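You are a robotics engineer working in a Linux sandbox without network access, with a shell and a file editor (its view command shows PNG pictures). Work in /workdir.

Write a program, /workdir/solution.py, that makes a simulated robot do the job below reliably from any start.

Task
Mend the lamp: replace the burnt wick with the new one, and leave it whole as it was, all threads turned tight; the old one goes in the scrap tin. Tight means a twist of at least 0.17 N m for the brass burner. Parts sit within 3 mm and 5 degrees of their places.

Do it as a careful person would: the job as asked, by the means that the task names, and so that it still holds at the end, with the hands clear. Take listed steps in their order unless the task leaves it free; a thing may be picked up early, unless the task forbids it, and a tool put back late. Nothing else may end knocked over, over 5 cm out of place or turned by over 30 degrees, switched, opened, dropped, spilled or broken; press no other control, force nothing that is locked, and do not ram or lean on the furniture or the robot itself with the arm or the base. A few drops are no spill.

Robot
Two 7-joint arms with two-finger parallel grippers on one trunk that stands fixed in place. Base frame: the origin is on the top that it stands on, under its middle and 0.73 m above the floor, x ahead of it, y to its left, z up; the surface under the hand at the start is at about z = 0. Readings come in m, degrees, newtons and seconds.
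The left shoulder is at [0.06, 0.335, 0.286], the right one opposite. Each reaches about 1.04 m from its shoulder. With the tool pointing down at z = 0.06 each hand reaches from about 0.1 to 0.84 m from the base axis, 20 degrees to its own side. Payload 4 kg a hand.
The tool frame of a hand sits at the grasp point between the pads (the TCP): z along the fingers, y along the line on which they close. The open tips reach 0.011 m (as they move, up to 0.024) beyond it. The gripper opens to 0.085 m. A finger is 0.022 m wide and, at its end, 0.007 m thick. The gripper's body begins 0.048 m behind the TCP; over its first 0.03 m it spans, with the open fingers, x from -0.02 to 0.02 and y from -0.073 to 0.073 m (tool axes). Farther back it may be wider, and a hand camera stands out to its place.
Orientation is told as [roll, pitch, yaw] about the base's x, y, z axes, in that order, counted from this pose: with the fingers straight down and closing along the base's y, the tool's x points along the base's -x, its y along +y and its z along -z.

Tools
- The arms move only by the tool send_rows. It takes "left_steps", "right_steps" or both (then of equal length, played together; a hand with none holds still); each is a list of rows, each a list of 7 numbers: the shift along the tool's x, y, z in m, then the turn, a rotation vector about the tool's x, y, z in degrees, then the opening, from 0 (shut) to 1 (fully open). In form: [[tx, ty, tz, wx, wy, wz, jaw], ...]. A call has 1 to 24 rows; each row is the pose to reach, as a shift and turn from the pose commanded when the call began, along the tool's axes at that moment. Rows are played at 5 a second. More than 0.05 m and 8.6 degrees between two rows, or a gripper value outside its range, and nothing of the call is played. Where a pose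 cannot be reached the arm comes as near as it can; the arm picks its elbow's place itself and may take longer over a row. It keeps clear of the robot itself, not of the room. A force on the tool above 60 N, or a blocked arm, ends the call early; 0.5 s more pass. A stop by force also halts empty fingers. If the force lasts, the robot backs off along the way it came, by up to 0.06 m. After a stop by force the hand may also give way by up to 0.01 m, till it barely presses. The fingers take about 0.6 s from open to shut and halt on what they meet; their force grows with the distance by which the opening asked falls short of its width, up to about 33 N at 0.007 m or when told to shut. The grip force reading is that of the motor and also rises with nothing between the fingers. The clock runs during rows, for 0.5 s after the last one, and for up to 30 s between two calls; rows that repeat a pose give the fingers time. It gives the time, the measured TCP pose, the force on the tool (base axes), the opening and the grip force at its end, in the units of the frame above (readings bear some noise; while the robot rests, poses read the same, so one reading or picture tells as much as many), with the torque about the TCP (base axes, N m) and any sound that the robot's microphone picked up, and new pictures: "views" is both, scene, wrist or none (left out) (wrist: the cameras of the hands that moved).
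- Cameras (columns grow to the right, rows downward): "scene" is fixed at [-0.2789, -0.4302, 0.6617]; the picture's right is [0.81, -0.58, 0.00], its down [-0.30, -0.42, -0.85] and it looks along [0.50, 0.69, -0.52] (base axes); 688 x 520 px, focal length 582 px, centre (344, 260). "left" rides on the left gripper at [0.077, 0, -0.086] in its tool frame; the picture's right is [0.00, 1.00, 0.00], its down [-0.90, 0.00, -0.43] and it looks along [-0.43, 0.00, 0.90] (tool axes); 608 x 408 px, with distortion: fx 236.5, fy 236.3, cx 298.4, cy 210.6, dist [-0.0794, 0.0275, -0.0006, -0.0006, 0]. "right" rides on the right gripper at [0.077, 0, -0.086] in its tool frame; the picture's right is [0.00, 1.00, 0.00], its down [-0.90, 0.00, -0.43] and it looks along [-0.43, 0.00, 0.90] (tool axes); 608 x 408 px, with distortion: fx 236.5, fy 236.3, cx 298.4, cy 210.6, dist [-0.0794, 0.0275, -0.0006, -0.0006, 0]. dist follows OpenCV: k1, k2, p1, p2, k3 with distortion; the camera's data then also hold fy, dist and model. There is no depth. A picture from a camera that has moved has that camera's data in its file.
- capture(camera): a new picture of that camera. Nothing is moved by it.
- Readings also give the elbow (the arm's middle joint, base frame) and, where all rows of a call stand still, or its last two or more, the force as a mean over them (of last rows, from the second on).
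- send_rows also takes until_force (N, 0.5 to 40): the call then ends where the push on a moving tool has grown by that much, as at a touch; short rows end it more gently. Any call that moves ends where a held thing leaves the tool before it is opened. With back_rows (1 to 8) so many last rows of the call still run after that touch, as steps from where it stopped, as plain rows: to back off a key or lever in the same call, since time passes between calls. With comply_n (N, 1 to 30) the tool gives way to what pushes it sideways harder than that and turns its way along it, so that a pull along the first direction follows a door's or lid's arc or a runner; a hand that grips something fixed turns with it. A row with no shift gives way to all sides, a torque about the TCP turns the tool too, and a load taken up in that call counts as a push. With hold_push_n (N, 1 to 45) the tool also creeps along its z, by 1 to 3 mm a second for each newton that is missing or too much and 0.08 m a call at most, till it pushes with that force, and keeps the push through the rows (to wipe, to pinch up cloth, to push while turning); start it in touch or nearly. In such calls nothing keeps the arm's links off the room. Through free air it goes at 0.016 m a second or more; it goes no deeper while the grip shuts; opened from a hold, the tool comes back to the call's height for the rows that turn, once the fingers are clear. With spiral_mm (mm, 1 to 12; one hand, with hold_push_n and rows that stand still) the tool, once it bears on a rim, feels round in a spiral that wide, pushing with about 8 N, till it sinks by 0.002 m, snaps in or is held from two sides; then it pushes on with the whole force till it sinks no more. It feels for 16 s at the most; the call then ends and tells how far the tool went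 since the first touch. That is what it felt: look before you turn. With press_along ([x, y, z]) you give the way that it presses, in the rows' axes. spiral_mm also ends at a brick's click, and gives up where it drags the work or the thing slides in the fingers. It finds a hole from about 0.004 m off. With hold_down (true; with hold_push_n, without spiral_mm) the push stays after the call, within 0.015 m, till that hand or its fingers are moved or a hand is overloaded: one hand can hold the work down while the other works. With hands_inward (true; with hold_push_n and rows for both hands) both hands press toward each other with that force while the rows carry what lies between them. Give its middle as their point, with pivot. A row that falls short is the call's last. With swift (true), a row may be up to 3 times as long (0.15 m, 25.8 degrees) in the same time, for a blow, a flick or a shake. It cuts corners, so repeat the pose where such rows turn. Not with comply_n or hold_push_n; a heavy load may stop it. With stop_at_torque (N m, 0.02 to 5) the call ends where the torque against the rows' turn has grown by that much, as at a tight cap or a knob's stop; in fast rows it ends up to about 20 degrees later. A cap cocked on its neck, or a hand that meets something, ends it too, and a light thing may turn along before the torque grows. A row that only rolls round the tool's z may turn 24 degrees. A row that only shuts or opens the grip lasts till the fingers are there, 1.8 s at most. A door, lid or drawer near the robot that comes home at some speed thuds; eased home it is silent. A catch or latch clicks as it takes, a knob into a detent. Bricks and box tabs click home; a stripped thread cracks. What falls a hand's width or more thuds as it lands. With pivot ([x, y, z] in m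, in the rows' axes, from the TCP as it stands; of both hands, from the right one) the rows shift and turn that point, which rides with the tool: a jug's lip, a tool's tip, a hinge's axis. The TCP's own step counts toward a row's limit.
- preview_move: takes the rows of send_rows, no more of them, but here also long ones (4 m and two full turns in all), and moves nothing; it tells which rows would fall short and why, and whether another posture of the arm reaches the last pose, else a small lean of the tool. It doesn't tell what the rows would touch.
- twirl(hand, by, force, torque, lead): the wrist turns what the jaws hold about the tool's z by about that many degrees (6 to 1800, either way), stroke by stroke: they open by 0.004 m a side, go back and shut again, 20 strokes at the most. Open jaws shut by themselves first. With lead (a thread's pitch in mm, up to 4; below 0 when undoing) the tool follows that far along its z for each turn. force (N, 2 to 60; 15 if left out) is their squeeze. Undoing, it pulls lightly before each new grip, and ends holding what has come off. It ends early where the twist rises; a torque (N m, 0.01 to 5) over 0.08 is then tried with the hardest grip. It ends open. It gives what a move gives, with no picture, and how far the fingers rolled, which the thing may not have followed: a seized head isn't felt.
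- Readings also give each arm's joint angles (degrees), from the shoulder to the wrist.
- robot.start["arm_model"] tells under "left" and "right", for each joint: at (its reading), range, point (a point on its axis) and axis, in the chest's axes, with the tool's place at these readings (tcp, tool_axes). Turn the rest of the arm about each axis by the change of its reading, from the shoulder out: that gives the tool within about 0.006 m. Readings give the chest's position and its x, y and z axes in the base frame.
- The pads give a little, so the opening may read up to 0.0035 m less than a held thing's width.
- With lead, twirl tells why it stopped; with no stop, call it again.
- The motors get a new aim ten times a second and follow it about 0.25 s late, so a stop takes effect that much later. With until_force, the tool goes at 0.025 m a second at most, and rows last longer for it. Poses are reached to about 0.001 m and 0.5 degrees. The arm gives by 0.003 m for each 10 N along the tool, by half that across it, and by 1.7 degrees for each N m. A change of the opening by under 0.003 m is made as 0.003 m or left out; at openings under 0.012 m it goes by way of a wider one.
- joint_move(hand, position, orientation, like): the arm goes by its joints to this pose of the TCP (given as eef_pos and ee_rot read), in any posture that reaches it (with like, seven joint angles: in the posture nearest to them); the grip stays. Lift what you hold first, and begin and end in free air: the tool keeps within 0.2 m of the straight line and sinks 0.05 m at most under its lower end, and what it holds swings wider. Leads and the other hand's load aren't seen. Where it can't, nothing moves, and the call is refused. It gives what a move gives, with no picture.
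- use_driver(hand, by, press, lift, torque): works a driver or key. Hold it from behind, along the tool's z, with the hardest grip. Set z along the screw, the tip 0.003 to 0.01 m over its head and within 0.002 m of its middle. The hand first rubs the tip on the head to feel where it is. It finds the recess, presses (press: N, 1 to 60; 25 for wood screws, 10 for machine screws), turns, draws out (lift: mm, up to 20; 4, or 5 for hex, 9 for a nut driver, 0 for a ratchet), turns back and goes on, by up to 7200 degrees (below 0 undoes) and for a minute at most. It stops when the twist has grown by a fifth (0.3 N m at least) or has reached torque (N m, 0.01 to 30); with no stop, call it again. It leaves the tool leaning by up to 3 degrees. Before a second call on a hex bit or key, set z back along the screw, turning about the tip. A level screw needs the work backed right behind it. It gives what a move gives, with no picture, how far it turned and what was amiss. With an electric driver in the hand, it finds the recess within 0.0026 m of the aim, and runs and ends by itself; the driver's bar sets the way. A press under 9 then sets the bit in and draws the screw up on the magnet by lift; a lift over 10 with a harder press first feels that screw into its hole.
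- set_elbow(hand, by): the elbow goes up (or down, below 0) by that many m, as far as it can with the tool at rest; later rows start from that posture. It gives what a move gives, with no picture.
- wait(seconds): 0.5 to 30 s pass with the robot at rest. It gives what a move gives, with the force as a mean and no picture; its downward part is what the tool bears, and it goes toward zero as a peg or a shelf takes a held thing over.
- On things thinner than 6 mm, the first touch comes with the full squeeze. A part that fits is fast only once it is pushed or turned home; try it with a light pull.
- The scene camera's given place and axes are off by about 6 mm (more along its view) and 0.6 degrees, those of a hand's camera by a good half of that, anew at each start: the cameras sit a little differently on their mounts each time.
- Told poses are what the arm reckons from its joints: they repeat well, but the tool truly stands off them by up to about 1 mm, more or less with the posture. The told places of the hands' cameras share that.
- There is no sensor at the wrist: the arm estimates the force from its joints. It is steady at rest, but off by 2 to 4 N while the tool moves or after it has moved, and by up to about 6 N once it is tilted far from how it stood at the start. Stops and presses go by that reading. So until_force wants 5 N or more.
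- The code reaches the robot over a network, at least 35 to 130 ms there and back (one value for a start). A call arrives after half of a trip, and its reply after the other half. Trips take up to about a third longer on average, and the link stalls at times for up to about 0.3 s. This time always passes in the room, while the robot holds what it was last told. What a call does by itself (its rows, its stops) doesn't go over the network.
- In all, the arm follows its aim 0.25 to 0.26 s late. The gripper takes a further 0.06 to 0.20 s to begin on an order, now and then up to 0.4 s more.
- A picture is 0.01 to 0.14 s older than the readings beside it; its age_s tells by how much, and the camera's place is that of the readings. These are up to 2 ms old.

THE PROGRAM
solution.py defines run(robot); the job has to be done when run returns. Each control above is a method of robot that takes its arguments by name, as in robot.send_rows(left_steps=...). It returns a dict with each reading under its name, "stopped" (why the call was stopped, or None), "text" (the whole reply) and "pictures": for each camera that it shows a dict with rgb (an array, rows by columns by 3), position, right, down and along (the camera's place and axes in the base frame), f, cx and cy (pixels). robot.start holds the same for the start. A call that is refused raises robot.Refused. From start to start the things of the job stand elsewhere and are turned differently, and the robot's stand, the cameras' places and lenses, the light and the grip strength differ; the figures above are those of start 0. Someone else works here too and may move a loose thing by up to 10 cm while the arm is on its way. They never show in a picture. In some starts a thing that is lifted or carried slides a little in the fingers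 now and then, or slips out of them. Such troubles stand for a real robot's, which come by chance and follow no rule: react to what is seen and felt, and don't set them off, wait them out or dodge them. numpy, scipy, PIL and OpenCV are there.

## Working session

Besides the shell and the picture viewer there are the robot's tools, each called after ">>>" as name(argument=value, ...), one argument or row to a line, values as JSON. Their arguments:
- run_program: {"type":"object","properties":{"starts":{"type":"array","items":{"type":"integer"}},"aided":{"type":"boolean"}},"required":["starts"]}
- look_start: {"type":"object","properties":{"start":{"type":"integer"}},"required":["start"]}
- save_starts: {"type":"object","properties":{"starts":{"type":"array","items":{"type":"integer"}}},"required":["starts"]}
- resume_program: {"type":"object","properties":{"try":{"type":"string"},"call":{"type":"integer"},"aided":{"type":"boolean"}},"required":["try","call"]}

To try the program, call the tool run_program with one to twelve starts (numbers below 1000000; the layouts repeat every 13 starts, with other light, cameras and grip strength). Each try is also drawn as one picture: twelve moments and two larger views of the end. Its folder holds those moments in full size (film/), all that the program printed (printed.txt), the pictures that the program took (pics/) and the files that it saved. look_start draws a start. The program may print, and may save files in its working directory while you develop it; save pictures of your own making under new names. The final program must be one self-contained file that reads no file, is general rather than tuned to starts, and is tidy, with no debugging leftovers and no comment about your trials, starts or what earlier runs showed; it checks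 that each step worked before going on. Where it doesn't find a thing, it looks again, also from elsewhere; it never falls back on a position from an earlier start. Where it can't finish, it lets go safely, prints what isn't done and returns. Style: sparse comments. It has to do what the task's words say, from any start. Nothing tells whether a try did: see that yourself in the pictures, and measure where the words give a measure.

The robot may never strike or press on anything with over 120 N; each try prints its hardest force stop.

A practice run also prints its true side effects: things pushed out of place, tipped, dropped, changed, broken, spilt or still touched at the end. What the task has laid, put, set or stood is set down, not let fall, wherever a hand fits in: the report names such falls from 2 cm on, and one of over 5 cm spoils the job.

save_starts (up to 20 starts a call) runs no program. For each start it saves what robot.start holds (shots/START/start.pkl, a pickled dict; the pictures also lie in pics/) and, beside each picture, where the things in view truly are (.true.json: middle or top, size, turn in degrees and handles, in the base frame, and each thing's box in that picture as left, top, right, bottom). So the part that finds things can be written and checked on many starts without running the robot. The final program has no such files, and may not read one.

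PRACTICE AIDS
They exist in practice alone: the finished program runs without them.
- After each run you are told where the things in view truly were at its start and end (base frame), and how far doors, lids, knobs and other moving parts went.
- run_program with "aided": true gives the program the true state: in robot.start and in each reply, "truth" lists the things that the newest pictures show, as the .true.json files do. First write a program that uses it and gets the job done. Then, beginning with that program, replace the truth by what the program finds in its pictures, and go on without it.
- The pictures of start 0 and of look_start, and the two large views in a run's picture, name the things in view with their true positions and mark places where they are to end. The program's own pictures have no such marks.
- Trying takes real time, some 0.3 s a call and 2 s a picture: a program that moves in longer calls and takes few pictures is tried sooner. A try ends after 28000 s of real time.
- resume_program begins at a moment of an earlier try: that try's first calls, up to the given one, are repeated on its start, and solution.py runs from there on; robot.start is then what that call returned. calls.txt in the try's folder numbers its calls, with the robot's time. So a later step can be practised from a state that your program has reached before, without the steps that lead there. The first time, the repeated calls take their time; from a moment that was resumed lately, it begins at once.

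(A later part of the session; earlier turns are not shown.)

```bash
cd /workdir && cat src/f_hands.py src/g_scene.py
```

```text
# ---------------------------------------------------------------- the robot's controls

class Hand:
    """One arm with its gripper and camera. readings is shared between the two; aim is the pose last commanded."""

    def __init__(self, robot, side, readings):
        self.robot, self.side, self.readings = robot, side, readings
        self.arm = Kinematics(readings["arm_model"][side], np.array(readings["chest position"]),
                              np.array(readings["chest axes"]))
        self.aim, self.opening = (self.position, self.tool), 1.0
        self.mount = Mount(self.picture(), *self.aim)
        joints, _, (tcp,), (tool,) = self.arm.chain(PARKED[None])
        self.parking = tcp, tool
        self.parked_rods = [(joints[0, 1], joints[0, 3], 0.06), (joints[0, 3], joints[0, 5], 0.055), (joints[0, 5], tcp, 0.075)]

    def read(self, name):
        return np.array(self.readings[f"{self.side}_{name}"], float)

    @property
    def position(self):
        return self.read("eef_pos")

    @property
    def tool(self):
        return Rotation.from_euler("xyz", self.read("ee_rot"), degrees=True).as_matrix() @ DOWN

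    @property
    def joints(self):
        return np.radians(self.read("joint angles"))

    @property
    def gap(self):
        return float(self.read("finger_gap"))

    def call(self, control, **arguments):
        """Gives why the call was stopped, or an empty text."""
        reply = getattr(self.robot, control)(**arguments)
        self.readings.update(reply)
        return reply["stopped"] or ""

    def row(self, position, tool):
        start, axes = self.aim
        steps = np.concatenate([(position - start) @ axes, np.degrees(rotation_between(axes, tool) @ axes)])
        return np.append(steps, self.opening)

    def play(self, rows, **options):
        (start, axes), rows = self.aim, np.array(rows)
        stopped = self.call("send_rows", **{f"{self.side}_steps": rows.tolist()}, **options)
        self.aim = start + axes @ rows[-1, :3], axes @ turn(np.radians(rows[-1, 3:6]))
        if stopped or np.linalg.norm(self.aim[0] - self.position) > 0.005:
            self.aim = self.position, self.tool
        return stopped

    def glide(self, position, tool=None, step=0.04, **options):
        """Goes straight to the pose. Gives why it was stopped, or an empty text."""
        tool = self.aim[1] if tool is None else tool
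        for _ in range(4):
            row = self.row(position, tool)
            count = int(max(np.linalg.norm(row[:3]) / step, np.linalg.norm(row[3:6]) / 8)) + 1
            stopped = self.play([np.append(row[:6] * k / count, self.opening) for k in range(1, min(count, 24) + 1)], **options)
            if stopped or count <= 24:
                break
        return stopped

    def move(self, position, tool=None, step=0.04):
        stopped = self.glide(position, tool, step)
        if stopped:
            raise Trouble(stopped)
        if np.linalg.norm(self.position - position) > 0.006:
            raise Trouble(f"the {self.side} hand fell short")

    def feel(self, position, tool=None, force=6, step=0.004):
        """Goes slowly toward the pose till it meets something. Gives whether it did."""
        return self.touched(self.glide(position, tool, step, until_force=force))

    def level(self, z):
        """The commanded place, at another height."""
        return at_height(self.aim[0], z)

    def roll(self, degrees, deeper=0.0, per_row=10, **options):
        """Turns about the tool's axis. Gives whether a rising twist stopped it."""
        count = int(np.ceil(abs(degrees) / per_row))
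        rows = [[0, 0, deeper, 0, 0, degrees * k / count, self.opening] for k in range(count + 1)]
        return self.touched(self.play(rows, **options))

    @staticmethod
    def touched(stopped):
        if stopped and "asked" not in stopped:
            raise Trouble(stopped)
        return bool(stopped)

    def grip(self, gap):
        self.opening = float(np.clip(gap / FULL_GAP, 0, 1))
        self.play([[0, 0, 0, 0, 0, 0, self.opening]])

    def can_follow(self, positions, tools):
        rows = [self.row(position, tool).tolist() for position, tool in zip(positions, tools)]
        try:
            return "fall short" not in self.robot.preview_move(**{f"{self.side}_steps": rows})["text"]
        except self.robot.Refused:
            return False

    def swing_to(self, q, position, tool):
        orientation = Rotation.from_matrix(tool @ DOWN).as_euler("xyz", degrees=True)
        try:
            stopped = self.call("joint_move", hand=self.side, position=position.tolist(),
                                orientation=orientation.tolist(), like=np.degrees(q).tolist())
        except self.robot.Refused:
            return False
        self.aim = (position, tool) if np.linalg.norm(position - self.position) < 0.002 else (self.position, self.tool)
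        if stopped:
            raise Trouble(stopped)
        return True

    def picture(self):
        return self.robot.capture(camera=self.side)["pictures"][self.side]

    def look(self):
        return View(self.picture(), self.position, self.tool, self.gap, self.mount)
# ---------------------------------------------------------------- what is where

FOUND = {LAMP: 0.5, TIN: 0.8, NEW_WICK: 0.38, OLD_WICK: 0.38, BURNER: 0.45, CHIMNEY: 0.4}


class Scene:
    """places: the things on the table. fitted: the parts on the lamp, from the bottom up."""

    def __init__(self):
        self.ground = Ground()
        self.places = {}
        self.missing = [LAMP, TIN, NEW_WICK]
        self.fitted = [OLD_WICK, BURNER, CHIMNEY]
        self.tight, self.loose, self.scrapped = True, False, False

    def seat(self, part):
        rise = THREAD_RISE if part is BURNER and self.loose else 0.0
        return Body(part, self.places[LAMP].point(part.seat + rise), self.places[LAMP].axis)

    def body(self, part):
        return self.seat(part) if part in self.fitted else self.places[part]

    def lose(self, thing):
        if thing not in self.missing:
            self.missing.append(thing)

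    def posts(self, without=None):
        posts = []
        for thing, body in self.places.items():
            if thing is LAMP:
                on = [part for part in self.fitted if part is not without]
                radius, top = max([0.008] + [p.radius for p in on]), max([LAMP.height] + [p.seat + p.height for p in on])
                posts += [(*body.foot[:2], *size) for size in ((0.064, 0.015), (0.056, 0.09), (0.045, 0.112), (radius, top))]
            elif thing is not without and body.stands:
                posts.append((*body.foot[:2], thing.radius, body.top[2]))
            elif thing is not without:
                posts += [(*body.point(h)[:2], thing.radius, 2 * thing.radius) for h in np.linspace(0, thing.height, 5)]
        return posts

    def take_in(self, views):
        for view in views:
            self.ground.add(view)
        self.identify(views)
        self.ground.settle(self.posts())

    def identify(self, views, near=False):
        """Looks for the missing things in these pictures."""
        for thing in list(self.missing):
            old = self.places.get(thing)
            avoid = [(body.middle, 0.045 if other is TIN else other.radius + 0.008)
                     for other, body in self.places.items() if other not in self.missing]
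            postures = (False,) if thing in (LAMP, TIN) or near else (False, True)
            score, body = max((find(views, self.ground, thing, avoid, old.foot if near else None, lying) for lying in postures),
                              key=lambda found: found[0])
            if score > FOUND[thing] * (0.8 if near else 1):
                self.places[thing] = body
                self.missing.remove(thing)

    def notice(self, view):
        """Follows up things whose places show bare table."""
        for thing, body in self.places.items():
            if likeness(view, round_spots(thing, body.axis), body.middle[None])[1][0] > 0.6:
                self.lose(thing)
        if self.missing:
            names = ", ".join(thing.name for thing in self.missing)
            self.identify([view], near=True)
            raise Trouble(f"not where it was: {names}")

    def measure(self, views, thing, others=(), calibrate=False):
        """Measures a thing on the table afresh, where it was or nearby."""
        old = self.places[thing]
        for again in (False, True):
            body = self.places[thing]
            if thing is not TIN:
                shape = stacked(self.fitted) if thing is LAMP else thing
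                freedoms = STANDING if body.stands else LYING
                start = replace(body, shape=shape, axis=Z, foot=at_height(body.top, 0)) if body.stands else body
                body, support = fit(views, start, freedoms, others, calibrate=calibrate)
                if support > SUPPORT:
                    self.places[thing] = replace(body, shape=thing)
                    break
            if not again:
                self.lose(thing)
                self.identify(views[-1:], near=True)
            if thing in self.missing or again and thing is not TIN:
                self.lose(thing)
                raise Trouble(f"the {thing.name} is not to be seen")
        if apart(self.places[thing].middle, old.middle) > 0.015:
            raise Trouble(f"the {thing.name} has moved")

    def lamp_is_lifted(self, view, held):
        lamp, _ = fit([view], replace(self.places[LAMP], shape=stacked(self.fitted)), (*STANDING, shift(Z, 0.01)), [held])
        return lamp.foot[2] > 0.005

    def shows_on_lamp(self, view, part):
        others = [self.seat(other) for other in self.fitted if other is not part]
        freedoms = (shift(X, 0.001), shift(Y, 0.001), shift(Z, 0.001), swing(X, 0.02), swing(Y, 0.02))
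        body, support = fit([view], self.seat(part), freedoms, others, reaches=(4, 3, 2, 2))
        return support > SUPPORT and np.linalg.norm(body.foot - self.seat(part).foot) < 0.003 and body.axis[2] > np.cos(0.07)

    def shows_in_tin(self, view):
        """Whether the old wick's black end is seen against the tin's floor."""
        floor = self.places[TIN].foot + grid((-0.03, -0.03, 0.01), (0.03, 0.03, 0.045), 0.005)
        uv = view.project(floor)
        return np.mean(view.shows(uv) * sample(view.colours["dark"], uv)) > 0.02

    def free_spots(self, part, source):
        """Some places on the table to set the part, each with what speaks against it."""
        points = grid((0.0, -0.42, 0.0), (0.4, 0.42, 0.0), 0.015).reshape(-1, 3)
        free = np.minimum(self.ground.free_radius(points), self.ground.distance(points + 0.12 * Z))
        for x, y, radius, _ in self.posts(without=part):
            free = np.minimum(free, apart(points, np.array([x, y, 0])) - radius)
        against = 15 * np.maximum(0.11 - free, 0) + 0.5 * apart(points, source)
        against[free < part.radius + 0.025] = np.inf
        spots = []
        while len(spots) < 6 and np.isfinite(against.min()):
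            best = np.argmin(against)
            spots.append((Body(part, points[best], Z), against[best]))
            against[apart(points, points[best]) < 0.06] = np.inf
        return spots
```

```bash
cd /workdir && cat src/h_job.py
```

```text
# ---------------------------------------------------------------- the job

LOOKOUTS = ((((0.22, 0.16, 0.42), 0), ((0.19, 0.14, 0.42), 90), ((0.28, 0.10, 0.42), 150)),
            (((0.33, 0.03, 0.37), 40), ((0.17, -0.08, 0.37), -120), ((0.30, 0.28, 0.37), 110)))
PECKS = [radius * np.array([np.cos(angle), np.sin(angle), 0]) for radius, count in ((0, 2), (0.0006, 6), (0.0013, 8))
         for angle in np.arange(count) * 2 * np.pi / count]
COST_LIMIT, STROKE, TIGHT = 0.9, 120, 0.22


class Job:
    def __init__(self, robot):
        readings = dict(robot.start)
        self.hands = [Hand(robot, side, readings) for side in SIDES]
        self.first_views = [hand.look() for hand in self.hands]
        self.scene = Scene()
        self.hand = None
        self.held = None
        self.regrip = False

    # ---- the course of the job

    def left_to_do(self):
        scene, tasks = self.scene, []
        if not scene.scrapped:
            tasks.append("old wick into the tin")
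        tasks += [f"{part.name} onto the lamp" for part in MENDED if part not in scene.fitted or OLD_WICK in scene.fitted]
        return tasks if scene.tight and BURNER in scene.fitted else [*tasks, "burner tight"]

    def next_carry(self):
        fitted = self.scene.fitted
        if OLD_WICK in fitted:
            part = self.held.shape if self.held else fitted[-1]
            return part, TIN if part is OLD_WICK else None
        if self.held:
            part = self.held.shape
        else:
            part = OLD_WICK if not self.scene.scrapped else MENDED[len(fitted)]
        if part is OLD_WICK:
            return part, TIN
        return part, LAMP if self.scene.scrapped and part is MENDED[len(fitted)] else None

    def step(self):
        scene = self.scene
        if scene.missing and not self.held:
            self.survey()
        elif scene.fitted == [OLD_WICK, BURNER] and not scene.loose:
            self.unscrew()
        elif scene.fitted == [NEW_WICK, BURNER] and not scene.tight:
            self.tighten()
        else:
            part, goal = self.next_carry()
            if not self.held:
                if goal is LAMP and not scene.body(part).stands:
                    self.regrip = True
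                self.pick(part, None if self.regrip else goal)
            self.place(None if self.regrip or scene.missing else goal)

    def work(self):
        self.draw_in()
        for _ in range(40):
            if not self.left_to_do():
                return
            try:
                self.step()
            except Trouble as trouble:
                print(f"Trying again: {trouble}")
                self.recover()
        raise GiveUp("too many attempts")

    def recover(self):
        hand = self.hand
        if self.held:
            hand.grip(0)
            if abs(hand.gap - self.held.shape.width) < 0.006:
                return
            self.scene.lose(self.held.shape)
            self.held, self.regrip = None, False
        if hand:
            hand.grip(max(hand.gap + 0.015, 0.04))
            self.rise()

    def finish(self):
        """Sets down what is still held and takes the hands away."""
        if self.held:
            try:
                self.place(None)
            except (Trouble, GiveUp):
                self.hand.feel(self.hand.level(0.02))
                self.held = None
                self.recover()
        self.take_turn(None)

    # ---- getting about

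    def room(self, hand, without=None):
        other, = (other for other in self.hands if other is not hand)
        rods = [PEDESTALS[hand.side], PEDESTALS[other.side], *MAST, *other.parked_rods]
        return Room(self.scene.posts(without), rods, self.scene.ground)

    def draw_in(self):
        for hand in self.hands:
            shoulder = hand.arm.points[1]
            out = at_height(hand.position - shoulder, 0)
            hand.glide(at_height(shoulder + 0.3 * unit(out), max(hand.position[2], 0.42)))
        for hand in self.hands:
            hand.swing_to(PARKED, *hand.parking)

    def rise(self):
        hand = self.hand
        if hand.position[2] < TRAVEL - 0.01:
            hand.glide(at_height(hand.position, TRAVEL))

    def take_turn(self, hand):
        """One hand works at a time; the other is parked."""
        if self.hand and self.hand is not hand:
            self.rise()
            if not self.swing(PARKED[None], *self.hand.parking):
                raise GiveUp(f"the {self.hand.side} arm cannot get out of the way")
        self.hand = hand

    def swing(self, postures, position, tool):
        """Goes by the joints to the pose, directly or by way of one in front of the robot."""
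        hand, room = self.hand, self.room(self.hand)
        for direct in (True, False):
            if not direct:
                front = np.array([0.3, hand.arm.points[1][1] / 3, 0.42]), upright_tool(np.pi)
                between, _ = hand.arm.postures(front[0][None], front[1][None])
                hand.swing_to(between[np.argmin(np.abs(between[:, 2]))], *front)
            cost = swing_cost(hand.arm, room, hand.joints, postures)
            best = np.argmin(cost + 0.05 * np.abs(postures - hand.joints).max(1))
            if cost[best] < (0.6 if direct else COST_LIMIT) and hand.swing_to(postures[best], position, tool):
                return True
        return False

    def travel(self, hand, position, tool, postures=None):
        self.take_turn(hand)
        self.rise()
        if postures is None:
            postures, _ = hand.arm.postures(position[None], tool[None])
        return len(postures) > 0 and self.swing(postures, position, tool)

    def survey(self):
        scene = self.scene
        views, self.first_views = self.first_views, []
        if LAMP not in scene.missing:
            self.look_on_lamp()
        for lookouts in LOOKOUTS:
            if not scene.missing:
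                return
            for hand in sorted(self.hands, key=lambda hand: hand is not self.hand):
                side = np.sign(hand.arm.points[1][1])
                for position, yaw in lookouts:
                    if self.travel(hand, np.array(position) * (1, side, 1), upright_tool(np.radians(side * yaw))):
                        hand.grip(FULL_GAP)
                        views.append(hand.look())
            scene.take_in(views)
        if scene.missing:
            raise GiveUp("cannot find the " + " or the ".join(thing.name for thing in scene.missing))

    def look_on_lamp(self):
        """A part that has slipped may have dropped onto its seat."""
        scene = self.scene
        worn = [OLD_WICK, BURNER, CHIMNEY] if OLD_WICK in scene.fitted or OLD_WICK in scene.missing else MENDED
        for part in worn[len(scene.fitted):][:1]:
            if part in scene.missing:
                self.hover_over(part, scene.seat(part), None, look_only=True)
                view = self.hand.look()
                scene.measure([view], LAMP)
                if scene.shows_on_lamp(view, part):
                    scene.missing.remove(part)
                    scene.places.pop(part, None)
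                    scene.fitted.append(part)

    # ---- planning

    def ends(self, body, goal):
        """Where the part may go, each with what speaks against it."""
        part = body.shape
        if goal is LAMP:
            return [(self.scene.seat(part), 0.0)]
        if goal is TIN:
            middle = at_height(self.scene.places[TIN].foot, TIN_FLOOR + (part.height / 2 if body.stands else part.radius))
            axis = Z if body.stands else body.axis
            return [(Body(part, middle - part.height / 2 * axis, axis), 0.0)]
        return self.scene.free_spots(part, body.middle)

    def routes(self, hand, body, q, tcps, tools, goal):
        """Carries from these grips: the grip's index, stops, tool axes and cost of each (inf where it cannot be done)."""
        ends = self.ends(body, goal)
        if not ends:
            raise GiveUp("no free place on the table")
        from_lamp = apart(body.foot, self.scene.places[LAMP].foot) < 0.09 and body.foot[2] > 0.1
        grip, end, stops, axes, against = carries(body, tcps, tools, [e for e, _ in ends], from_lamp, goal)
        against += np.array([cost for _, cost in ends])[end]
        room, part = self.room(hand, without=body.shape), body.shape
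        foot = ((body.foot - tcps)[:, None] @ tools)[grip, 0]
        lift, q = route_cost(hand.arm, room, q[grip], stops[:, :2], axes[:, :2], part.width)
        cost, q = route_cost(hand.arm, room, q, stops[:, 1:7], axes[:, 1:7], part.width, (foot, part.radius))
        put, _ = route_cost(hand.arm, room, q, stops[:, 6:], axes[:, 6:], part.width + 0.02)
        worst = np.max([lift, cost, put], 0)
        return grip, stops, axes, np.where(worst < COST_LIMIT, lift / 2 + cost + put + against, np.inf)

    def ways_to_hold(self, part, body, goal, pitches, carry, stroke=0):
        """(cost, hand, joints high above, stops, tool) of the best ways to take the part, the best first."""
        ways = []
        tools, tcps, against = grips(part, body, pitches)
        stops = approach(body, tcps, tools)
        for hand in self.hands:
            high, index = hand.arm.postures(stops[:, 0], tools)
            if not len(high):
                continue
            axes, room = np.repeat(tools[index][:, None], 3, 1), self.room(hand, without=part)
            worst, low = route_cost(hand.arm, room, high, stops[index], axes, part.width + 0.03)
            if stroke:
                turned = tools[index] @ turn(np.radians(stroke) * Z)
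                twisting, _ = route_cost(hand.arm, room, low, stops[index][:, [2, 2]], np.stack([tools[index], turned], 1), FULL_GAP)
                worst = np.maximum(worst, twisting)
            cost = worst + against[index] + 0.1 * np.abs(high[:, 2]) + 0.05 * np.abs(high[:, 6]) + 0.2 * (hand is not self.hand)
            order = [k for k in np.argsort(cost) if worst[k] < COST_LIMIT]
            _, firsts = np.unique(index[order], return_index=True)
            keep = np.array(order, int)[np.sort(firsts)][:40 if goal else 8]
            if carry and len(keep):
                grip, _, _, costs = self.routes(hand, body, low[keep], tcps[index[keep]], tools[index[keep]], goal)
                cost[keep] += [costs[grip == k].min() for k in range(len(keep))]
            ways += [(cost[k], hand, high[k], stops[index[k]], tools[index[k]]) for k in keep if np.isfinite(cost[k])]
        return sorted(ways, key=lambda way: way[0])

    # ---- taking hold

    def hover_over(self, part, body, goal, stroke=0, look_only=False):
        """Brings a hand just above the part, looking on the way. Gives the tool's axes for the grip."""
        scene = self.scene
        carry = not (look_only or stroke)
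        for pitches in ((0,), (0, 15, -15, 28, -28))[:1 if stroke else 2]:
            ways = self.ways_to_hold(part, body, goal, pitches, carry, stroke)
            if ways and ways[0][0] < 1.0:
                break
        if not ways and goal and carry:
            self.regrip = True
            ways = self.ways_to_hold(part, body, None, pitches, carry)
        for _, hand, q, stops, tool in ways[:6]:
            if self.travel(hand, stops[0], tool, q[None]) and hand.can_follow(stops[1:], [tool, tool]):
                break
        else:
            raise GiveUp(f"no hand reaches the {part.name}")
        hand.grip(part.width + 0.03)
        view = hand.look()
        if not look_only:
            scene.notice(view)
            scene.take_in([view])
        hand.move(stops[1], tool)
        return tool

    def calibrate(self, thing):
        """Turns the hand about its axis to learn where its camera sits."""
        hand = self.hand
        position, tool, views = hand.position, hand.tool, [hand.look()]
        turned = tool @ turn(np.outer(np.radians([65, -65, 100, -100, 35, -35]), Z))
        cost, _ = route_cost(hand.arm, self.room(hand, without=thing), np.tile(hand.joints, (6, 1)),
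                             np.tile(position, (6, 2, 1)), np.stack([tool + 0 * turned, turned], 1), hand.gap)
        for axes in turned[cost < 0.6][:2]:
            if hand.can_follow([position], [axes]):
                hand.move(position, axes)
                views.append(hand.look())
                hand.move(position, tool)
        self.scene.measure(views, thing, calibrate=True)

    def grasp(self, part, goal=None, stroke=0):
        scene = self.scene
        thing = LAMP if part in scene.fitted else part
        tool = self.hover_over(part, scene.body(part), goal, stroke)
        hand = self.hand
        if hand.mount.checks < 2 and scene.body(part).stands:
            self.calibrate(thing)
        for _ in range(3):
            scene.measure([hand.look()], thing)
            body = scene.body(part)
            tools, tcps, _ = grips(part, body, (0,))
            if body.stands:
                tcp = tcps[0]
            else:
                best = np.argmin(np.linalg.norm(rotation_between(tool, tools), axis=1))
                tool, tcp = tools[best], tcps[best]
            hover = approach(body, tcp[None], tool[None])[0, 1]
            far = np.linalg.norm(hover - hand.position) > 0.005
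            hand.move(hover, tool)
            if not far:
                break
        if hand.feel(tcp, tool, force=7):
            raise Trouble(f"the fingers did not get round the {part.name}")
        scene.measure([hand.look()], thing)
        if np.linalg.norm(scene.body(part).middle - body.middle) > 0.003:
            raise Trouble(f"the {part.name} is not between the fingers")
        before = hand.position
        hand.grip(0)
        if abs(hand.gap - part.width) > 0.002:
            raise Trouble(f"a bad grip on the {part.name}")
        return Body(part, (body.foot - before) @ tool, (Z if body.stands else body.axis) @ tool)

    def pick(self, part, goal):
        scene = self.scene
        self.held = self.grasp(part, goal)
        hand, start = self.hand, self.hand.aim[0]
        if part not in scene.fitted:
            del scene.places[part]
            return
        scene.fitted.remove(part)
        if hand.feel(start + 0.012 * Z, force=7) or scene.lamp_is_lifted(hand.look(), self.held_body()):
            hand.move(start, step=0.003)
            scene.fitted.append(part)
            self.held, scene.loose = None, scene.loose and part is not BURNER
            raise Trouble(f"the {part.name} does not come off")
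        hand.move(hand.level(start[2] + 0.045), step=0.005)

    def take_anew(self, tool, rise):
        """Goes back for the next stroke, to where the burner has got to."""
        hand, scene = self.hand, self.scene
        hand.glide(hand.aim[0], tool)
        scene.measure([hand.look()], LAMP)
        hand.move(scene.places[LAMP].point(BURNER.seat + BURNER.hold + rise))
        hand.grip(0)
        if abs(hand.gap - BURNER.width) > 0.003:
            raise Trouble("a bad grip on the burner")

    def unscrew(self):
        """Each stroke bears down a little, so that the lamp does not turn along."""
        scene = self.scene
        self.grasp(BURNER, stroke=-STROKE)
        hand, tool, scene.tight = self.hand, self.hand.aim[1], False
        for count in range(7):
            if count:
                self.take_anew(tool, min(count * STROKE / 360 * THREAD_LEAD, THREAD_RISE))
            hand.roll(-STROKE, 0.001 if count else 0.0018)
            hand.grip(BURNER.width + 0.018)
        scene.loose = True

    def tighten(self):
        """The twist is read as what the wrist loses when the fingers open."""
        scene = self.scene
        self.grasp(BURNER, stroke=STROKE)
        hand, tool, scene.loose = self.hand, self.hand.aim[1], False
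        for count in range(16):
            if count:
                self.take_anew(tool, max(THREAD_RISE - count * STROKE / 360 * THREAD_LEAD, 0))
            if hand.roll(STROKE - 10, 0.0017, per_row=6, stop_at_torque=0.3):
                hand.roll(10, 0.001, per_row=2)
            twist = hand.read("moment")[2]
            hand.grip(BURNER.width + 0.018)
            print("twist", round(twist - hand.read("moment")[2], 2))
            if twist - hand.read("moment")[2] > TIGHT:
                scene.tight = True
                hand.move(hand.level(hand.position[2] + 0.06))
                view = hand.look()
                scene.measure([view], LAMP)
                scene.shows_on_lamp(view, BURNER)
                return
        raise GiveUp("the burner does not get tight")

    # ---- carrying and letting go

    def held_body(self, view=None):
        """Where the held part is; with a picture, after measuring how it sits in the fingers."""
        hand, held = self.hand, self.held
        position, tool = hand.position, hand.tool
        body = Body(held.shape, position + tool @ held.foot, tool @ held.axis)
        if view is None:
            return body
        across, closing = np.cross(tool[:, 1], body.axis), tool[:, 1]
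        (body, support), (slid, slid_support) = (
            fit([view], body, (shift(across, 0.001 * k), shift(body.axis, 0.0003 * k), swing(closing, 0.004 * k),
                               shift(closing, 0.0003), swing(across, 0.003)), reaches=reaches)
            for k, reaches in ((1, (4, 3, 2, 2)), (20, (16, 12, 8, 6, 4, 3, 2, 2))))
        if slid_support > max(support + 0.12, SUPPORT):
            body = slid
            self.held = Body(held.shape, (body.foot - position) @ tool, body.axis @ tool)
        return body

    def place(self, goal):
        hand, scene = self.hand, self.scene
        body = self.held_body()
        part = body.shape
        _, stops, axes, cost = self.routes(hand, body, hand.joints[None], hand.position[None], hand.tool[None], goal)
        for best in np.argsort(cost)[:8]:
            if np.isfinite(cost[best]) and hand.can_follow(stops[best, 1:], axes[best, 1:]):
                break
        else:
            if goal is None:
                raise GiveUp(f"nowhere to take the {part.name}")
            self.regrip = True
            raise Trouble(f"no way to the {goal.name}")
        stops, axes = stops[best], axes[best]
        hand.move(stops[1], axes[1], 0.02)
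        view = hand.look()
        sunk = max(self.held_body().foot[2] - self.held_body(view).foot[2], 0) * Z
        if goal:
            scene.notice(view)
        for position, tool in zip(stops[2:6], axes[2:6]):
            hand.move(position + sunk, tool, 0.02)
        if goal is LAMP:
            self.fit_on(part)
        else:
            self.set_down(part, goal)
        self.regrip = False

    def right_held(self):
        """Measures the held part and turns it upright. Gives the picture and the part."""
        hand = self.hand
        for _ in range(3):
            view = hand.look()
            body = self.held_body(view)
            if not body.stands or body.axis[2] > np.cos(0.012):
                break
            hand.move(hand.position, righting(body.axis) @ hand.tool)
        return view, body

    def set_down(self, part, goal):
        hand, scene = self.hand, self.scene
        view, body = self.right_held()
        target = at_height(body.middle, 0)
        if goal is TIN:
            scene.measure([view], TIN)
            target = at_height(scene.places[TIN].foot, TIN_FLOOR)
        elif not scene.missing:
            scene.notice(view)
        target = target + (part.height / 2 if body.stands else part.radius) * Z
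        tcp = hand.position + target - body.middle
        hand.move(at_height(tcp, hand.position[2]), step=0.02)
        if not hand.feel(tcp - 0.012 * Z) or hand.position[2] > tcp[2] + 0.008:
            hand.move(hand.position + OVER_TABLE * Z, step=0.02)
            raise Trouble(f"the {part.name} did not come to rest")
        body = self.release(0.012)
        view = hand.look()
        if goal is TIN and scene.shows_in_tin(view):
            scene.scrapped = True
        else:
            scene.places[part] = replace(body, foot=at_height(body.foot, 0), axis=Z)
            scene.measure([view], part)

    def release(self, play):
        hand, body = self.hand, self.held_body()
        self.held = None
        hand.grip(body.shape.width + play)
        hand.move(approach(body, hand.position[None], hand.tool[None])[0, 1], step=0.02)
        return body

    def fit_on(self, part):
        """Lowers the held part onto the lamp; where it meets a rim, it lifts and tries beside."""
        hand, scene = self.hand, self.scene
        view, body = self.right_held()
        scene.measure([view], LAMP, others=[body])
        lamp, tool, start = scene.places[LAMP], hand.tool, hand.position
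        lead = body.point(BURNER.seat + 0.054 - part.meets) if part is BURNER else body.foot
        aim = at_height(lamp.point(part.meets + lead[2] - body.foot[2]) + start - lead, part.meets + start[2] - body.foot[2])
        seated = aim[2] - part.meets + scene.seat(part).foot[2]
        clear = at_height(aim, start[2])
        hand.move(clear, tool, 0.02)
        for peck in PECKS:
            if hand.feel(aim + peck + 0.003 * Z, tool):
                break
            hand.feel(hand.level(seated - 0.008), step=0.0025)
            if hand.position[2] < seated + 0.002:
                break
            hand.move(hand.level(aim[2] + 0.004), step=0.005)
        if hand.position[2] > seated + 0.002:
            hand.move(hand.level(clear[2]), step=0.01)
            self.regrip = True
            raise Trouble(f"the {part.name} does not go on")
        self.release(0.02)
        scene.fitted.append(part)
        view = hand.look()
        scene.measure([view], LAMP)
        if not scene.shows_on_lamp(view, part):
            raise Trouble(f"the {part.name} is not seen on its seat")


def run(robot):
    job = Job(robot)
    try:
        job.work()
    except (GiveUp, Trouble, robot.Refused) as reason:
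        print(f"Stopping: {reason}")
    try:
        job.finish()
    except (GiveUp, Trouble, robot.Refused) as reason:
        print(f"The hands could not be put away: {reason}")
    left = job.left_to_do()
    print("Not done: " + ", ".join(left) if left else "The lamp is mended.")
```

```bash
cd /workdir && cat dev/trace.py dev/sec.py dev/vis.py dev/truth.py dev/t15.py build.py; ls runs | tail -30
```

```text
# ---- dev logging only
import pickle as _pk, time as _tm, traceback as _tb, functools as _ft
_T = {"n": 0, "pic": {}, "views": [], "fits": [], "truth": [], "out": None, "clock": 0, "job": None, "replies": [], "states": []}
def _say(*a):
    _T["out"].write(" ".join(str(x) for x in a) + "\n"); _T["out"].flush()
def _r(v, n=4): return np.round(np.array(v, float), n).tolist()
def _b(b): return f"{b.shape.name}@{_r(b.foot)} ax{_r(b.axis,3)}" if isinstance(b, Body) else getattr(b, "name", b)
class _Proxy:
    def __init__(s, robot): s._r = robot; s.start = robot.start; s.Refused = robot.Refused
    def __getattr__(s, name):
        f = getattr(s._r, name)
        def call(**k):
            _T["n"] += 1
            side = k.get("hand") or k.get("camera") or ("left" if "left_steps" in k else "right")
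            try: r = f(**k)
            except s.Refused as e:
                _say(f"  [{_T['n']}] {name} {side} REFUSED {e}"); raise
            for c, p in (r.get("pictures") or {}).items(): _T["pic"][id(p)] = (f"{_T['n']:03d}_{c}", p)
            if "truth" in r and r.get("pictures"): _T["truth"].append((_T["n"], r["truth"]))
            _T["replies"].append((_T["n"], name, k, {a: b for a, b in r.items() if a not in ("pictures", "arm_model")}))
            if name == "capture": _say(f"  [{_T['n']}] capture {side}")
            elif name == "preview_move": _say(f"  [{_T['n']}] preview {side}", r["text"][:300].replace("\n", " | ") if "fall short" in r["text"] else "ok")
            else:
                _T["clock"] = r.get("clock", 0); rows = k.get(side + "_steps")
                o = {a: b for a, b in k.items() if not a.endswith("_steps") and a not in ("hand", "like", "position", "orientation")}
                _say(f"  [{_T['n']}] {_T['clock']:.0f}s {name[:5]} {side[0]}", f"n{len(rows)}" if rows else "", o or "", _r(r[side + "_eef_pos"]), _r(r[side + "_ee_rot"], 1), "F", _r(r[side + "_wrist_force"], 1), "M", _r(r[side + "_moment"], 2), "gap", r[side + "_finger_gap"],
                     ("STOP " + r["stopped"].replace("the force on the tool changed by as much as was asked", "touch").replace("; the commanded pose is now the measured one", "").replace("stopped in ", "")) if r["stopped"] else "", " ".join(l for l in r["text"].split("\n") if "sound" in l.lower() or "rolled" in l.lower() or "heard" in l.lower()))
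            return r
        return call
_vi = View.__init__
def _vinit(self, picture, p, t, gap, mount):
    _vi(self, picture, p, t, gap, mount)
    self.tag = _T["pic"].pop(id(picture), ("?",))[0]
    _T["views"].append(dict(tag=self.tag, tcp=p, tool=t, gap=gap, offset=mount.offset.copy(), place=mount.place, axes=mount.axes))
View.__init__ = _vinit
_fit = fit
def fit(views, body, freedoms=STANDING, others=(), reaches=(8, 8, 6, 4, 3, 2, 2), calibrate=False):
    b, s = _fit(views, body, freedoms, others, reaches, calibrate)
    _say("    fit", [v.tag for v in views], _b(b), "moved", _r((b.middle - body.middle) * 1000, 1), f"sup {s:.2f}", ("mount " + str(_r(views[0].mount.offset * 1000, 1))) if calibrate else "")
    j = _T["job"]
    _T["fits"].append(dict(tags=[v.tag for v in views], name=body.shape.name, fitted=[p.name for p in j.scene.fitted], start=(body.foot, body.axis), end=(b.foot, b.axis), support=s, offset=views[0].mount.offset.copy(),
                           others=[(o.shape.name, o.foot, o.axis) for o in others], held=j.held is not None and j.held.shape is body.shape, freedoms=np.array(freedoms), reaches=reaches))
    return b, s
_find = find
def find(views, ground, shape, avoid, near=None, lying=False):
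    s, b = _find(views, ground, shape, avoid, near, lying)
    _say("    find", len(views), _b(b), f"score {s:.2f}", "near" if near is not None else "", "lying" if lying else "")
    return s, b
def _wrap(cls, name):
    f = getattr(cls, name)
    @_ft.wraps(f)
    def g(self, *a, **k):
        t = _tm.process_time()
        _say(f"> {name}", *[_b(x) for x in a if isinstance(x, (Body, Shape))], f"t={_T['clock']:.0f}")
        r = f(self, *a, **k)
        if name == "ways_to_hold": _say("    ways", [(round(float(w[0]), 2), w[1].side[0]) for w in r[:5]], f"cpu {_tm.process_time()-t:.1f}")
        elif isinstance(r, (bool, np.bool_)): _say("    ->", name, r)
        return r
    setattr(cls, name, g)
for _n in "survey pick place grasp tighten unscrew fit_on set_down recover finish look_on_lamp calibrate ways_to_hold".split():
    if hasattr(Job, _n): _wrap(Job, _n)
for _n in "shows_on_lamp shows_in_tin lamp_is_lifted".split():
    if hasattr(Scene, _n): _wrap(Scene, _n)
_ti = Trouble.__init__
def _tinit(self, *a): _ti(self, *a); _say("!! Trouble", *a)
Trouble.__init__ = _tinit
_ji = Job.__init__
def _jinit(self, *a): _T["job"] = self; _ji(self, *a)
Job.__init__ = _jinit
_step = Job.step
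def _jstep(self):
    s = self.scene; g = s.ground; B = lambda b: b and (b.shape.name, b.foot, b.axis)
    _T["states"].append(dict(n=_T["n"], places=[B(b) for b in s.places.values()], missing=[x.name for x in s.missing], fitted=[x.name for x in s.fitted], flags={k: v for k, v in vars(s).items() if isinstance(v, bool)},
        ground={k: np.packbits(getattr(g, k)) for k in ("empty", "covered", "top")}, held=B(self.held), regrip=self.regrip, hand=self.hand and self.hand.side,
        hands=[dict(aim=h.aim, opening=h.opening, mount=dict(vars(h.mount))) for h in self.hands], readings={k: v for k, v in self.hands[0].readings.items() if k not in ("pictures", "truth")}))
    _step(self)
Job.step = _jstep
_run = run
def run(robot):
    _T["out"] = open("trace.txt", "w")
    for c, p in robot.start.get("pictures", {}).items(): _T["pic"][id(p)] = (f"000_{c}", p)
    if "truth" in robot.start: _T["truth"].append((0, robot.start["truth"]))
    try: globals().get("dev_run", _run)(_Proxy(robot))
    except Exception:
        _say(_tb.format_exc()); print(_tb.format_exc()[-600:])
    finally:
        _pk.dump({k: _T[k] for k in ("views", "fits", "truth", "replies", "states")}, open("log.pkl", "wb"))
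        print(f"clock {_T['clock']:.0f} calls {_T['n']} cpu {_tm.process_time():.0f}")
import sys,re
# python3 dev/sec.py RUN 'start regex' nlines [which]
L=[l.rstrip() for l in open(f'/workdir/runs/{sys.argv[1]}/trace.txt') if 'capture' not in l and not l.rstrip().endswith(' ok')]
idx=[i for i,l in enumerate(L) if re.search(sys.argv[2],l)]
if len(sys.argv)>4: idx=[idx[int(sys.argv[4])]]
n=int(sys.argv[3])
for i in idx:
    for l in (L[i:i+n] if n>0 else L[max(i+n,0):i+1]):
        l=re.sub(r' M \[[^\]]*\]','',l).replace('send_ ','').replace("{'until_force': ",'{').replace('0.','.').replace(', ',' ')
        l=re.sub(r'\((left|right) hand\): ','',l); print(re.sub(' +',' ',l)[:170])
    print('--')
import numpy as np, cv2, json, glob
from PIL import Image
from scipy.spatial.transform import Rotation as Rot
def load(f):
    d=json.load(open(f[:-3]+'json')); d['rgb']=np.array(Image.open(f).convert('RGB')); return d
def proj(d,P,off=np.zeros(6)):
    Rc=np.array([d['right'],d['down'],d['along']]); X=(np.asarray(P)-np.array(d['position']))@Rc.T
    X=(X-off[:3])@Rot.from_rotvec(off[3:]).as_matrix()
    x,y=X[...,0]/X[...,2],X[...,1]/X[...,2]; k1,k2,p1,p2,_=d.get('dist',[0]*5); r=x*x+y*y; s=1+k1*r+k2*r*r
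    return np.stack([d['f']*(x*s+2*p1*x*y+p2*(r+2*x*x))+d['cx'],d.get('fy',d['f'])*(y*s+p1*(r+2*y*y)+2*p2*x*y)+d['cy']],-1)
def circ(c,z,r,n=90):
    a=np.linspace(0,2*np.pi,n,endpoint=False); return np.stack([c[0]+r*np.cos(a),c[1]+r*np.sin(a),0*a+z],-1)
def crop(d,box,k,pts=()):
    x0,y0,x1,y1=box; im=cv2.resize(d['rgb'][y0:y1,x0:x1],None,fx=k,fy=k,interpolation=cv2.INTER_CUBIC)
    for uv,col in pts:
        for u,v in uv:
            if np.isfinite(u) and abs(u)<5000 and abs(v)<5000: cv2.circle(im,(int((u-x0+.5)*k),int((v-y0+.5)*k)),1,col,-1)
    return im
def save(ims,f,cols=None):
    cols=cols or len(ims); h=max(i.shape[0] for i in ims); w=max(i.shape[1] for i in ims)
    W=np.zeros((h*((len(ims)+cols-1)//cols),w*cols,3),np.uint8)
    for j,i in enumerate(ims): W[(j//cols)*h:(j//cols)*h+i.shape[0],(j%cols)*w:(j%cols)*w+i.shape[1]]=i
    Image.fromarray(W).save(f)
import sol as S
CAMR=np.array([[0,1,0],[-0.9026,0,-0.4305],[-0.4305,0,0.9026]]).T
def mkview(f,gap,mount):
    d=load(f); A=np.array([d['right'],d['down'],d['along']]).T; R=A@CAMR.T
    v=S.View(d,np.array(d['position'])-R@[0.077,0,-0.086],R,gap,M(mount)); v.d=d; v.f=f; return v
def overlay(v,bodies,k=3,pad=25,reach=2,others=(),mask=False):
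    pts=[];al=[]
    for b in bodies:
        for e in b.shape.edges:
            P,n,f,s=S.trace(v,b,e,[o for o in list(bodies)+list(others) if o is not b],reach)
            uv=v.project(P); al.append(uv); ok=(s>2.5)&(np.abs(f-np.sum(uv*n,-1))<1)
            pts+= [(uv[ok],(0,255,0)),(uv[~ok],(255,0,255))]
    al=np.concatenate(al)
    if len(al)==0: al=np.array([[0,0],[600,400]])
    lo=np.maximum(al.min(0)-pad,0).astype(int); hi=np.minimum(al.max(0)+pad,[608,408]).astype(int)
    d=v.d
    if mask:
        d=dict(d); im=d['rgb'].copy(); e=cv2.morphologyEx((v.open>.5).astype(np.uint8),cv2.MORPH_GRADIENT,np.ones((2,2),np.uint8))>0; im[e]=(255,255,0); d['rgb']=im
    return crop(d,(*lo,*hi),k,pts)
def dims(obs,shape,lock=(),reach=2):
    "obs: list of (view, body, others); returns the shape with re-estimated measures"
    out=[]
    for i,e in enumerate(shape.edges):
        kind,m,sh=e; m=np.array(m); J=[];r=[];w=[]
        for v,b,o in obs:
            b=S.replace(b,shape=shape)
            P,n,f,s=S.trace(v,b,e,o,reach)
            if not len(P): continue
            F=S.frame_along(b.axis); loc=(P-b.foot)@F; rad=S.unit(loc*[1,1,0])@F.T
            g=lambda D:np.sum((v.project(P+1e-4*D)-v.project(P))*n,-1)/1e-4
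            ax=b.axis+0*rad
            if kind=='rim': j=[g(ax),g(rad)]
            elif kind=='ball': j=[g(ax),g(rad*np.hypot(loc[:,0],loc[:,1])[:,None]/m[1]),g(ax*(loc[:,2:]-m[0])/m[2])]
            else:
                t=((loc[:,2]-m[0])/(m[1]-m[0]))[:,None]; j=[0*t[:,0],0*t[:,0],g(rad*(1-t)),g(rad*t)]
            J.append(np.array(j).T); r.append(f-np.sum(v.project(P)*n,-1)); w.append(np.minimum(s/10,1)**2)
        J,r,w=map(np.concatenate,(J,r,w))
        if i in lock: J[:,0]=0
        x=np.zeros(len(m))
        for sc in (1,.5,.5):
            W=w/(1+((r-J@x)/sc)**2)**2; x=np.linalg.solve((J.T*W)@J+np.eye(len(m))*1e5,(J.T*W)@r)
        res=r-J@x
        out.append(((kind,tuple(float(a) for a in np.round(m+x,5)),sh),len(r),float(np.mean((np.abs(res)<.7)&(w>.06)).round(2)),float(np.median(np.abs(res[w>.06])).round(2))))
    return S.replace(shape,edges=tuple(o[0] for o in out)),out
def M(m):
    if isinstance(m,S.Mount): return m
    o=S.Mount(); o.offset=m; return o
def logview(e,mount):
    mount=M(mount)
    v=S.View(e[1],e[2],e[3],e[4],mount); v.d=e[1]; return v
def maskim(v):
    im=v.d['rgb'].copy(); e=cv2.morphologyEx((v.open>.5).astype(np.uint8),cv2.MORPH_GRADIENT,np.ones((2,2),np.uint8))>0; im[e]=(255,255,0); return im
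import pickle
def startview(i,side):
    st=pickle.load(open(f'/workdir/shots/{i}/start.pkl','rb')); p=st['pictures'][side]
    T=Rot.from_euler('xyz',st[side+'_ee_rot'],degrees=True).as_matrix()@S.DOWN
    v=S.View(p,np.array(st[side+'_eef_pos']),T,.085,S.Mount()); v.d=p; return v
def classim(v):
    c=v.colours; col=dict(table=(0,0,160),glass=(0,255,90),red=(255,0,0),brass=(255,200,0),floor=(110,0,110),pale=(200,200,200),dark=(0,90,90))
    return np.clip(sum(c[k][...,None]*np.array(col[k]) for k in col),0,255).astype(np.uint8)
import os
class Run:
    "a traced try: .view(tag), .fits, .truth(n)"
    def __init__(s,name):
        s.dir=name if '/' in name else '/workdir/runs/'+name; s.L=pickle.load(open(s.dir+'/log.pkl','rb')); s.fits=s.L['fits']
        files=sorted((f for f in os.listdir(s.dir+'/pics') if f.endswith('png') and not f.startswith('000')),key=lambda f:int(f.split('_')[0]))
        tags=[f"{n:03d}_{k['camera']}" for n,name,k,r in s.L['replies'] if name=='capture']
        s.file={t:s.dir+'/pics/'+f for t,f in zip(tags,files)}; s.file.update({f'000_{c}':f'{s.dir}/pics/000_{c}.png' for c in ('left','right')})
        s.meta={v['tag']:v for v in s.L['views']}
    def tag(s,n): return n if isinstance(n,str) else [t for t in s.meta if int(t.split('_')[0])==n][0]
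    def view(s,tag,mount=None):
        tag=s.tag(tag); m=s.meta[tag]; d=load(s.file[tag]); v=S.View(d,m['tcp'],m['tool'],m['gap'],mount if isinstance(mount,S.Mount) else s.mount(tag,mount)); v.d=d; v.tag=tag; return v
    def mount(s,tag,offset=None):
        m=s.meta[s.tag(tag)]; o=S.Mount(load(s.file[s.tag(tag)]),m['tcp'],m['tool']); o.place=m.get('place',o.place); o.axes=m.get('axes',o.axes); o.offset=(m['offset'] if offset is None else offset).copy(); return o
    def job(s,n):
        "the Job as it was at the last step that began at or before call n"
        st=[x for x in s.L['states'] if x['n']<=n][-1]; B=lambda b:b and S.Body(SH[b[0]],b[1],b[2])
        class Rb:
            start=st['readings']; Refused=RuntimeError
            def capture(self,camera): return {'pictures':{camera:load(s.file['000_'+camera])}}
        j=S.Job(Rb()); c=j.scene; c.places={SH[b[0]]:B(b) for b in st['places']}; c.missing=[SH[x] for x in st['missing']]; c.fitted=[SH[x] for x in st['fitted']]; vars(c).update(st['flags'])
        for k,v in st['ground'].items(): a=getattr(c.ground,k); a[:]=np.unpackbits(v)[:a.size].reshape(a.shape)
        c.ground.settle(c.posts()); j.held=B(st['held']); j.regrip=st['regrip']
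        for h,d in zip(j.hands,st['hands']):
            h.aim,h.opening=d['aim'],d['opening']; vars(h.mount).update(d['mount'])
            if h.side==st['hand']: j.hand=h
        return j
    def final_mount(s,side): return [f['offset'] for f in s.fits if f['tags'][0].endswith(side)][-1].copy()
    def truth(s,n):
        out={}
        for k,t in s.L['truth']:
            if k<=n: out.update({o['name']:o for o in t})
        return out
SH={x.name:x for x in (S.LAMP,S.TIN,S.NEW_WICK,S.OLD_WICK,S.BURNER,S.CHIMNEY)}
def fitbody(f,which='end'):
    sh=S.stacked([SH[n] for n in f['fitted']]) if f['name']=='lamp' else SH[f['name']]
    return S.Body(sh,*f[which])
import pickle,sys
L=pickle.load(open(sys.argv[1]+'/log.pkl','rb')); prev={}
for n,t in L['truth']:
    for o in t:
        if len(sys.argv)>2 and not any(a in o['name'] for a in sys.argv[2:]): continue
        cur=(o.get('centre',o.get('top')),o.get('yaw'),o.get('tilt'))
        if cur!=prev.get(o['name']): print(n,o['name'],cur)
        prev[o['name']]=cur
from vis import *
ims=[]
def ov(R,tag,k=4,pad=12,which=0):
    fs=[f for f in R.fits if f['tags']==[R.tag(tag)]]; seen={}
    for f in fs: seen.setdefault(f['name'],f)
    v=R.view(tag,fs[-1]['offset']); bs=[fitbody(f) for f in seen.values()]
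    return overlay(v,bs,k=k,pad=pad)
a=Run('019_start9'); ims.append(ov(a,237)); ims.append(ov(a,284)); ims.append(ov(a,212))
b=Run('019_start1'); t=[f['tags'][0] for f in b.fits if f['name']=='chimney' and f['held']]; print(t); ims.append(ov(b,t[8],k=3))
save(ims,'/workdir/tmp/a.png',4)
import glob,sys
src=''.join(open(f).read() for f in sorted(glob.glob('/workdir/src/*.py')))
src=src.rstrip()+'\n'
open('/workdir/dev/sol.py','w').write(src)
if len(sys.argv)>1:
    extra=''.join('\n\n'+open(f).read() for f in sys.argv[1:] if f!='final')
    open('/workdir/solution.py','w').write(src+extra)
009_start0
011_start0
012_start10
013_start0
013_start1
013_start11
013_start12
013_start2
013_start3
013_start4
013_start5
013_start6
013_start7
013_start8
013_start9
014_start0
015_start0
015_start1
016_start12
016_start2
016_start5
016_start9
017_start2
018_start2
019_start1
019_start12
019_start2
019_start5
019_start7
019_start9
```

```bash
cd /workdir; cat runs/019_start12/printed.txt; ls runs/019_start12 runs/019_start12/pics | head -40
```

```text
Trying again: the new wick has moved
Trying again: the burner does not go on
Trying again: the burner is not seen on its seat
twist 0.17
twist -0.01
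twist 0.07
twist -0.12
twist 0.0
twist 0.13
twist 0.52
The lamp is mended.
clock 564 calls 369 cpu 31
runs/019_start12:
calls.txt
film
film.png
log.pkl
pics
printed.txt
solution.py
trace.txt

runs/019_start12/pics:
000_left.json
000_left.png
000_right.json
000_right.png
000_scene.json
000_scene.png
001_left.json
001_left.png
002_right.json
002_right.png
003_left.json
003_left.png
004_right.json
004_right.png
014_left.json
014_left.png
018_left.json
018_left.png
022_left.json
022_left.png
027_right.json
027_right.png
031_right.json
031_right.png
035_right.json
035_right.png
040_right.json
040_right.png
042_right.json
```

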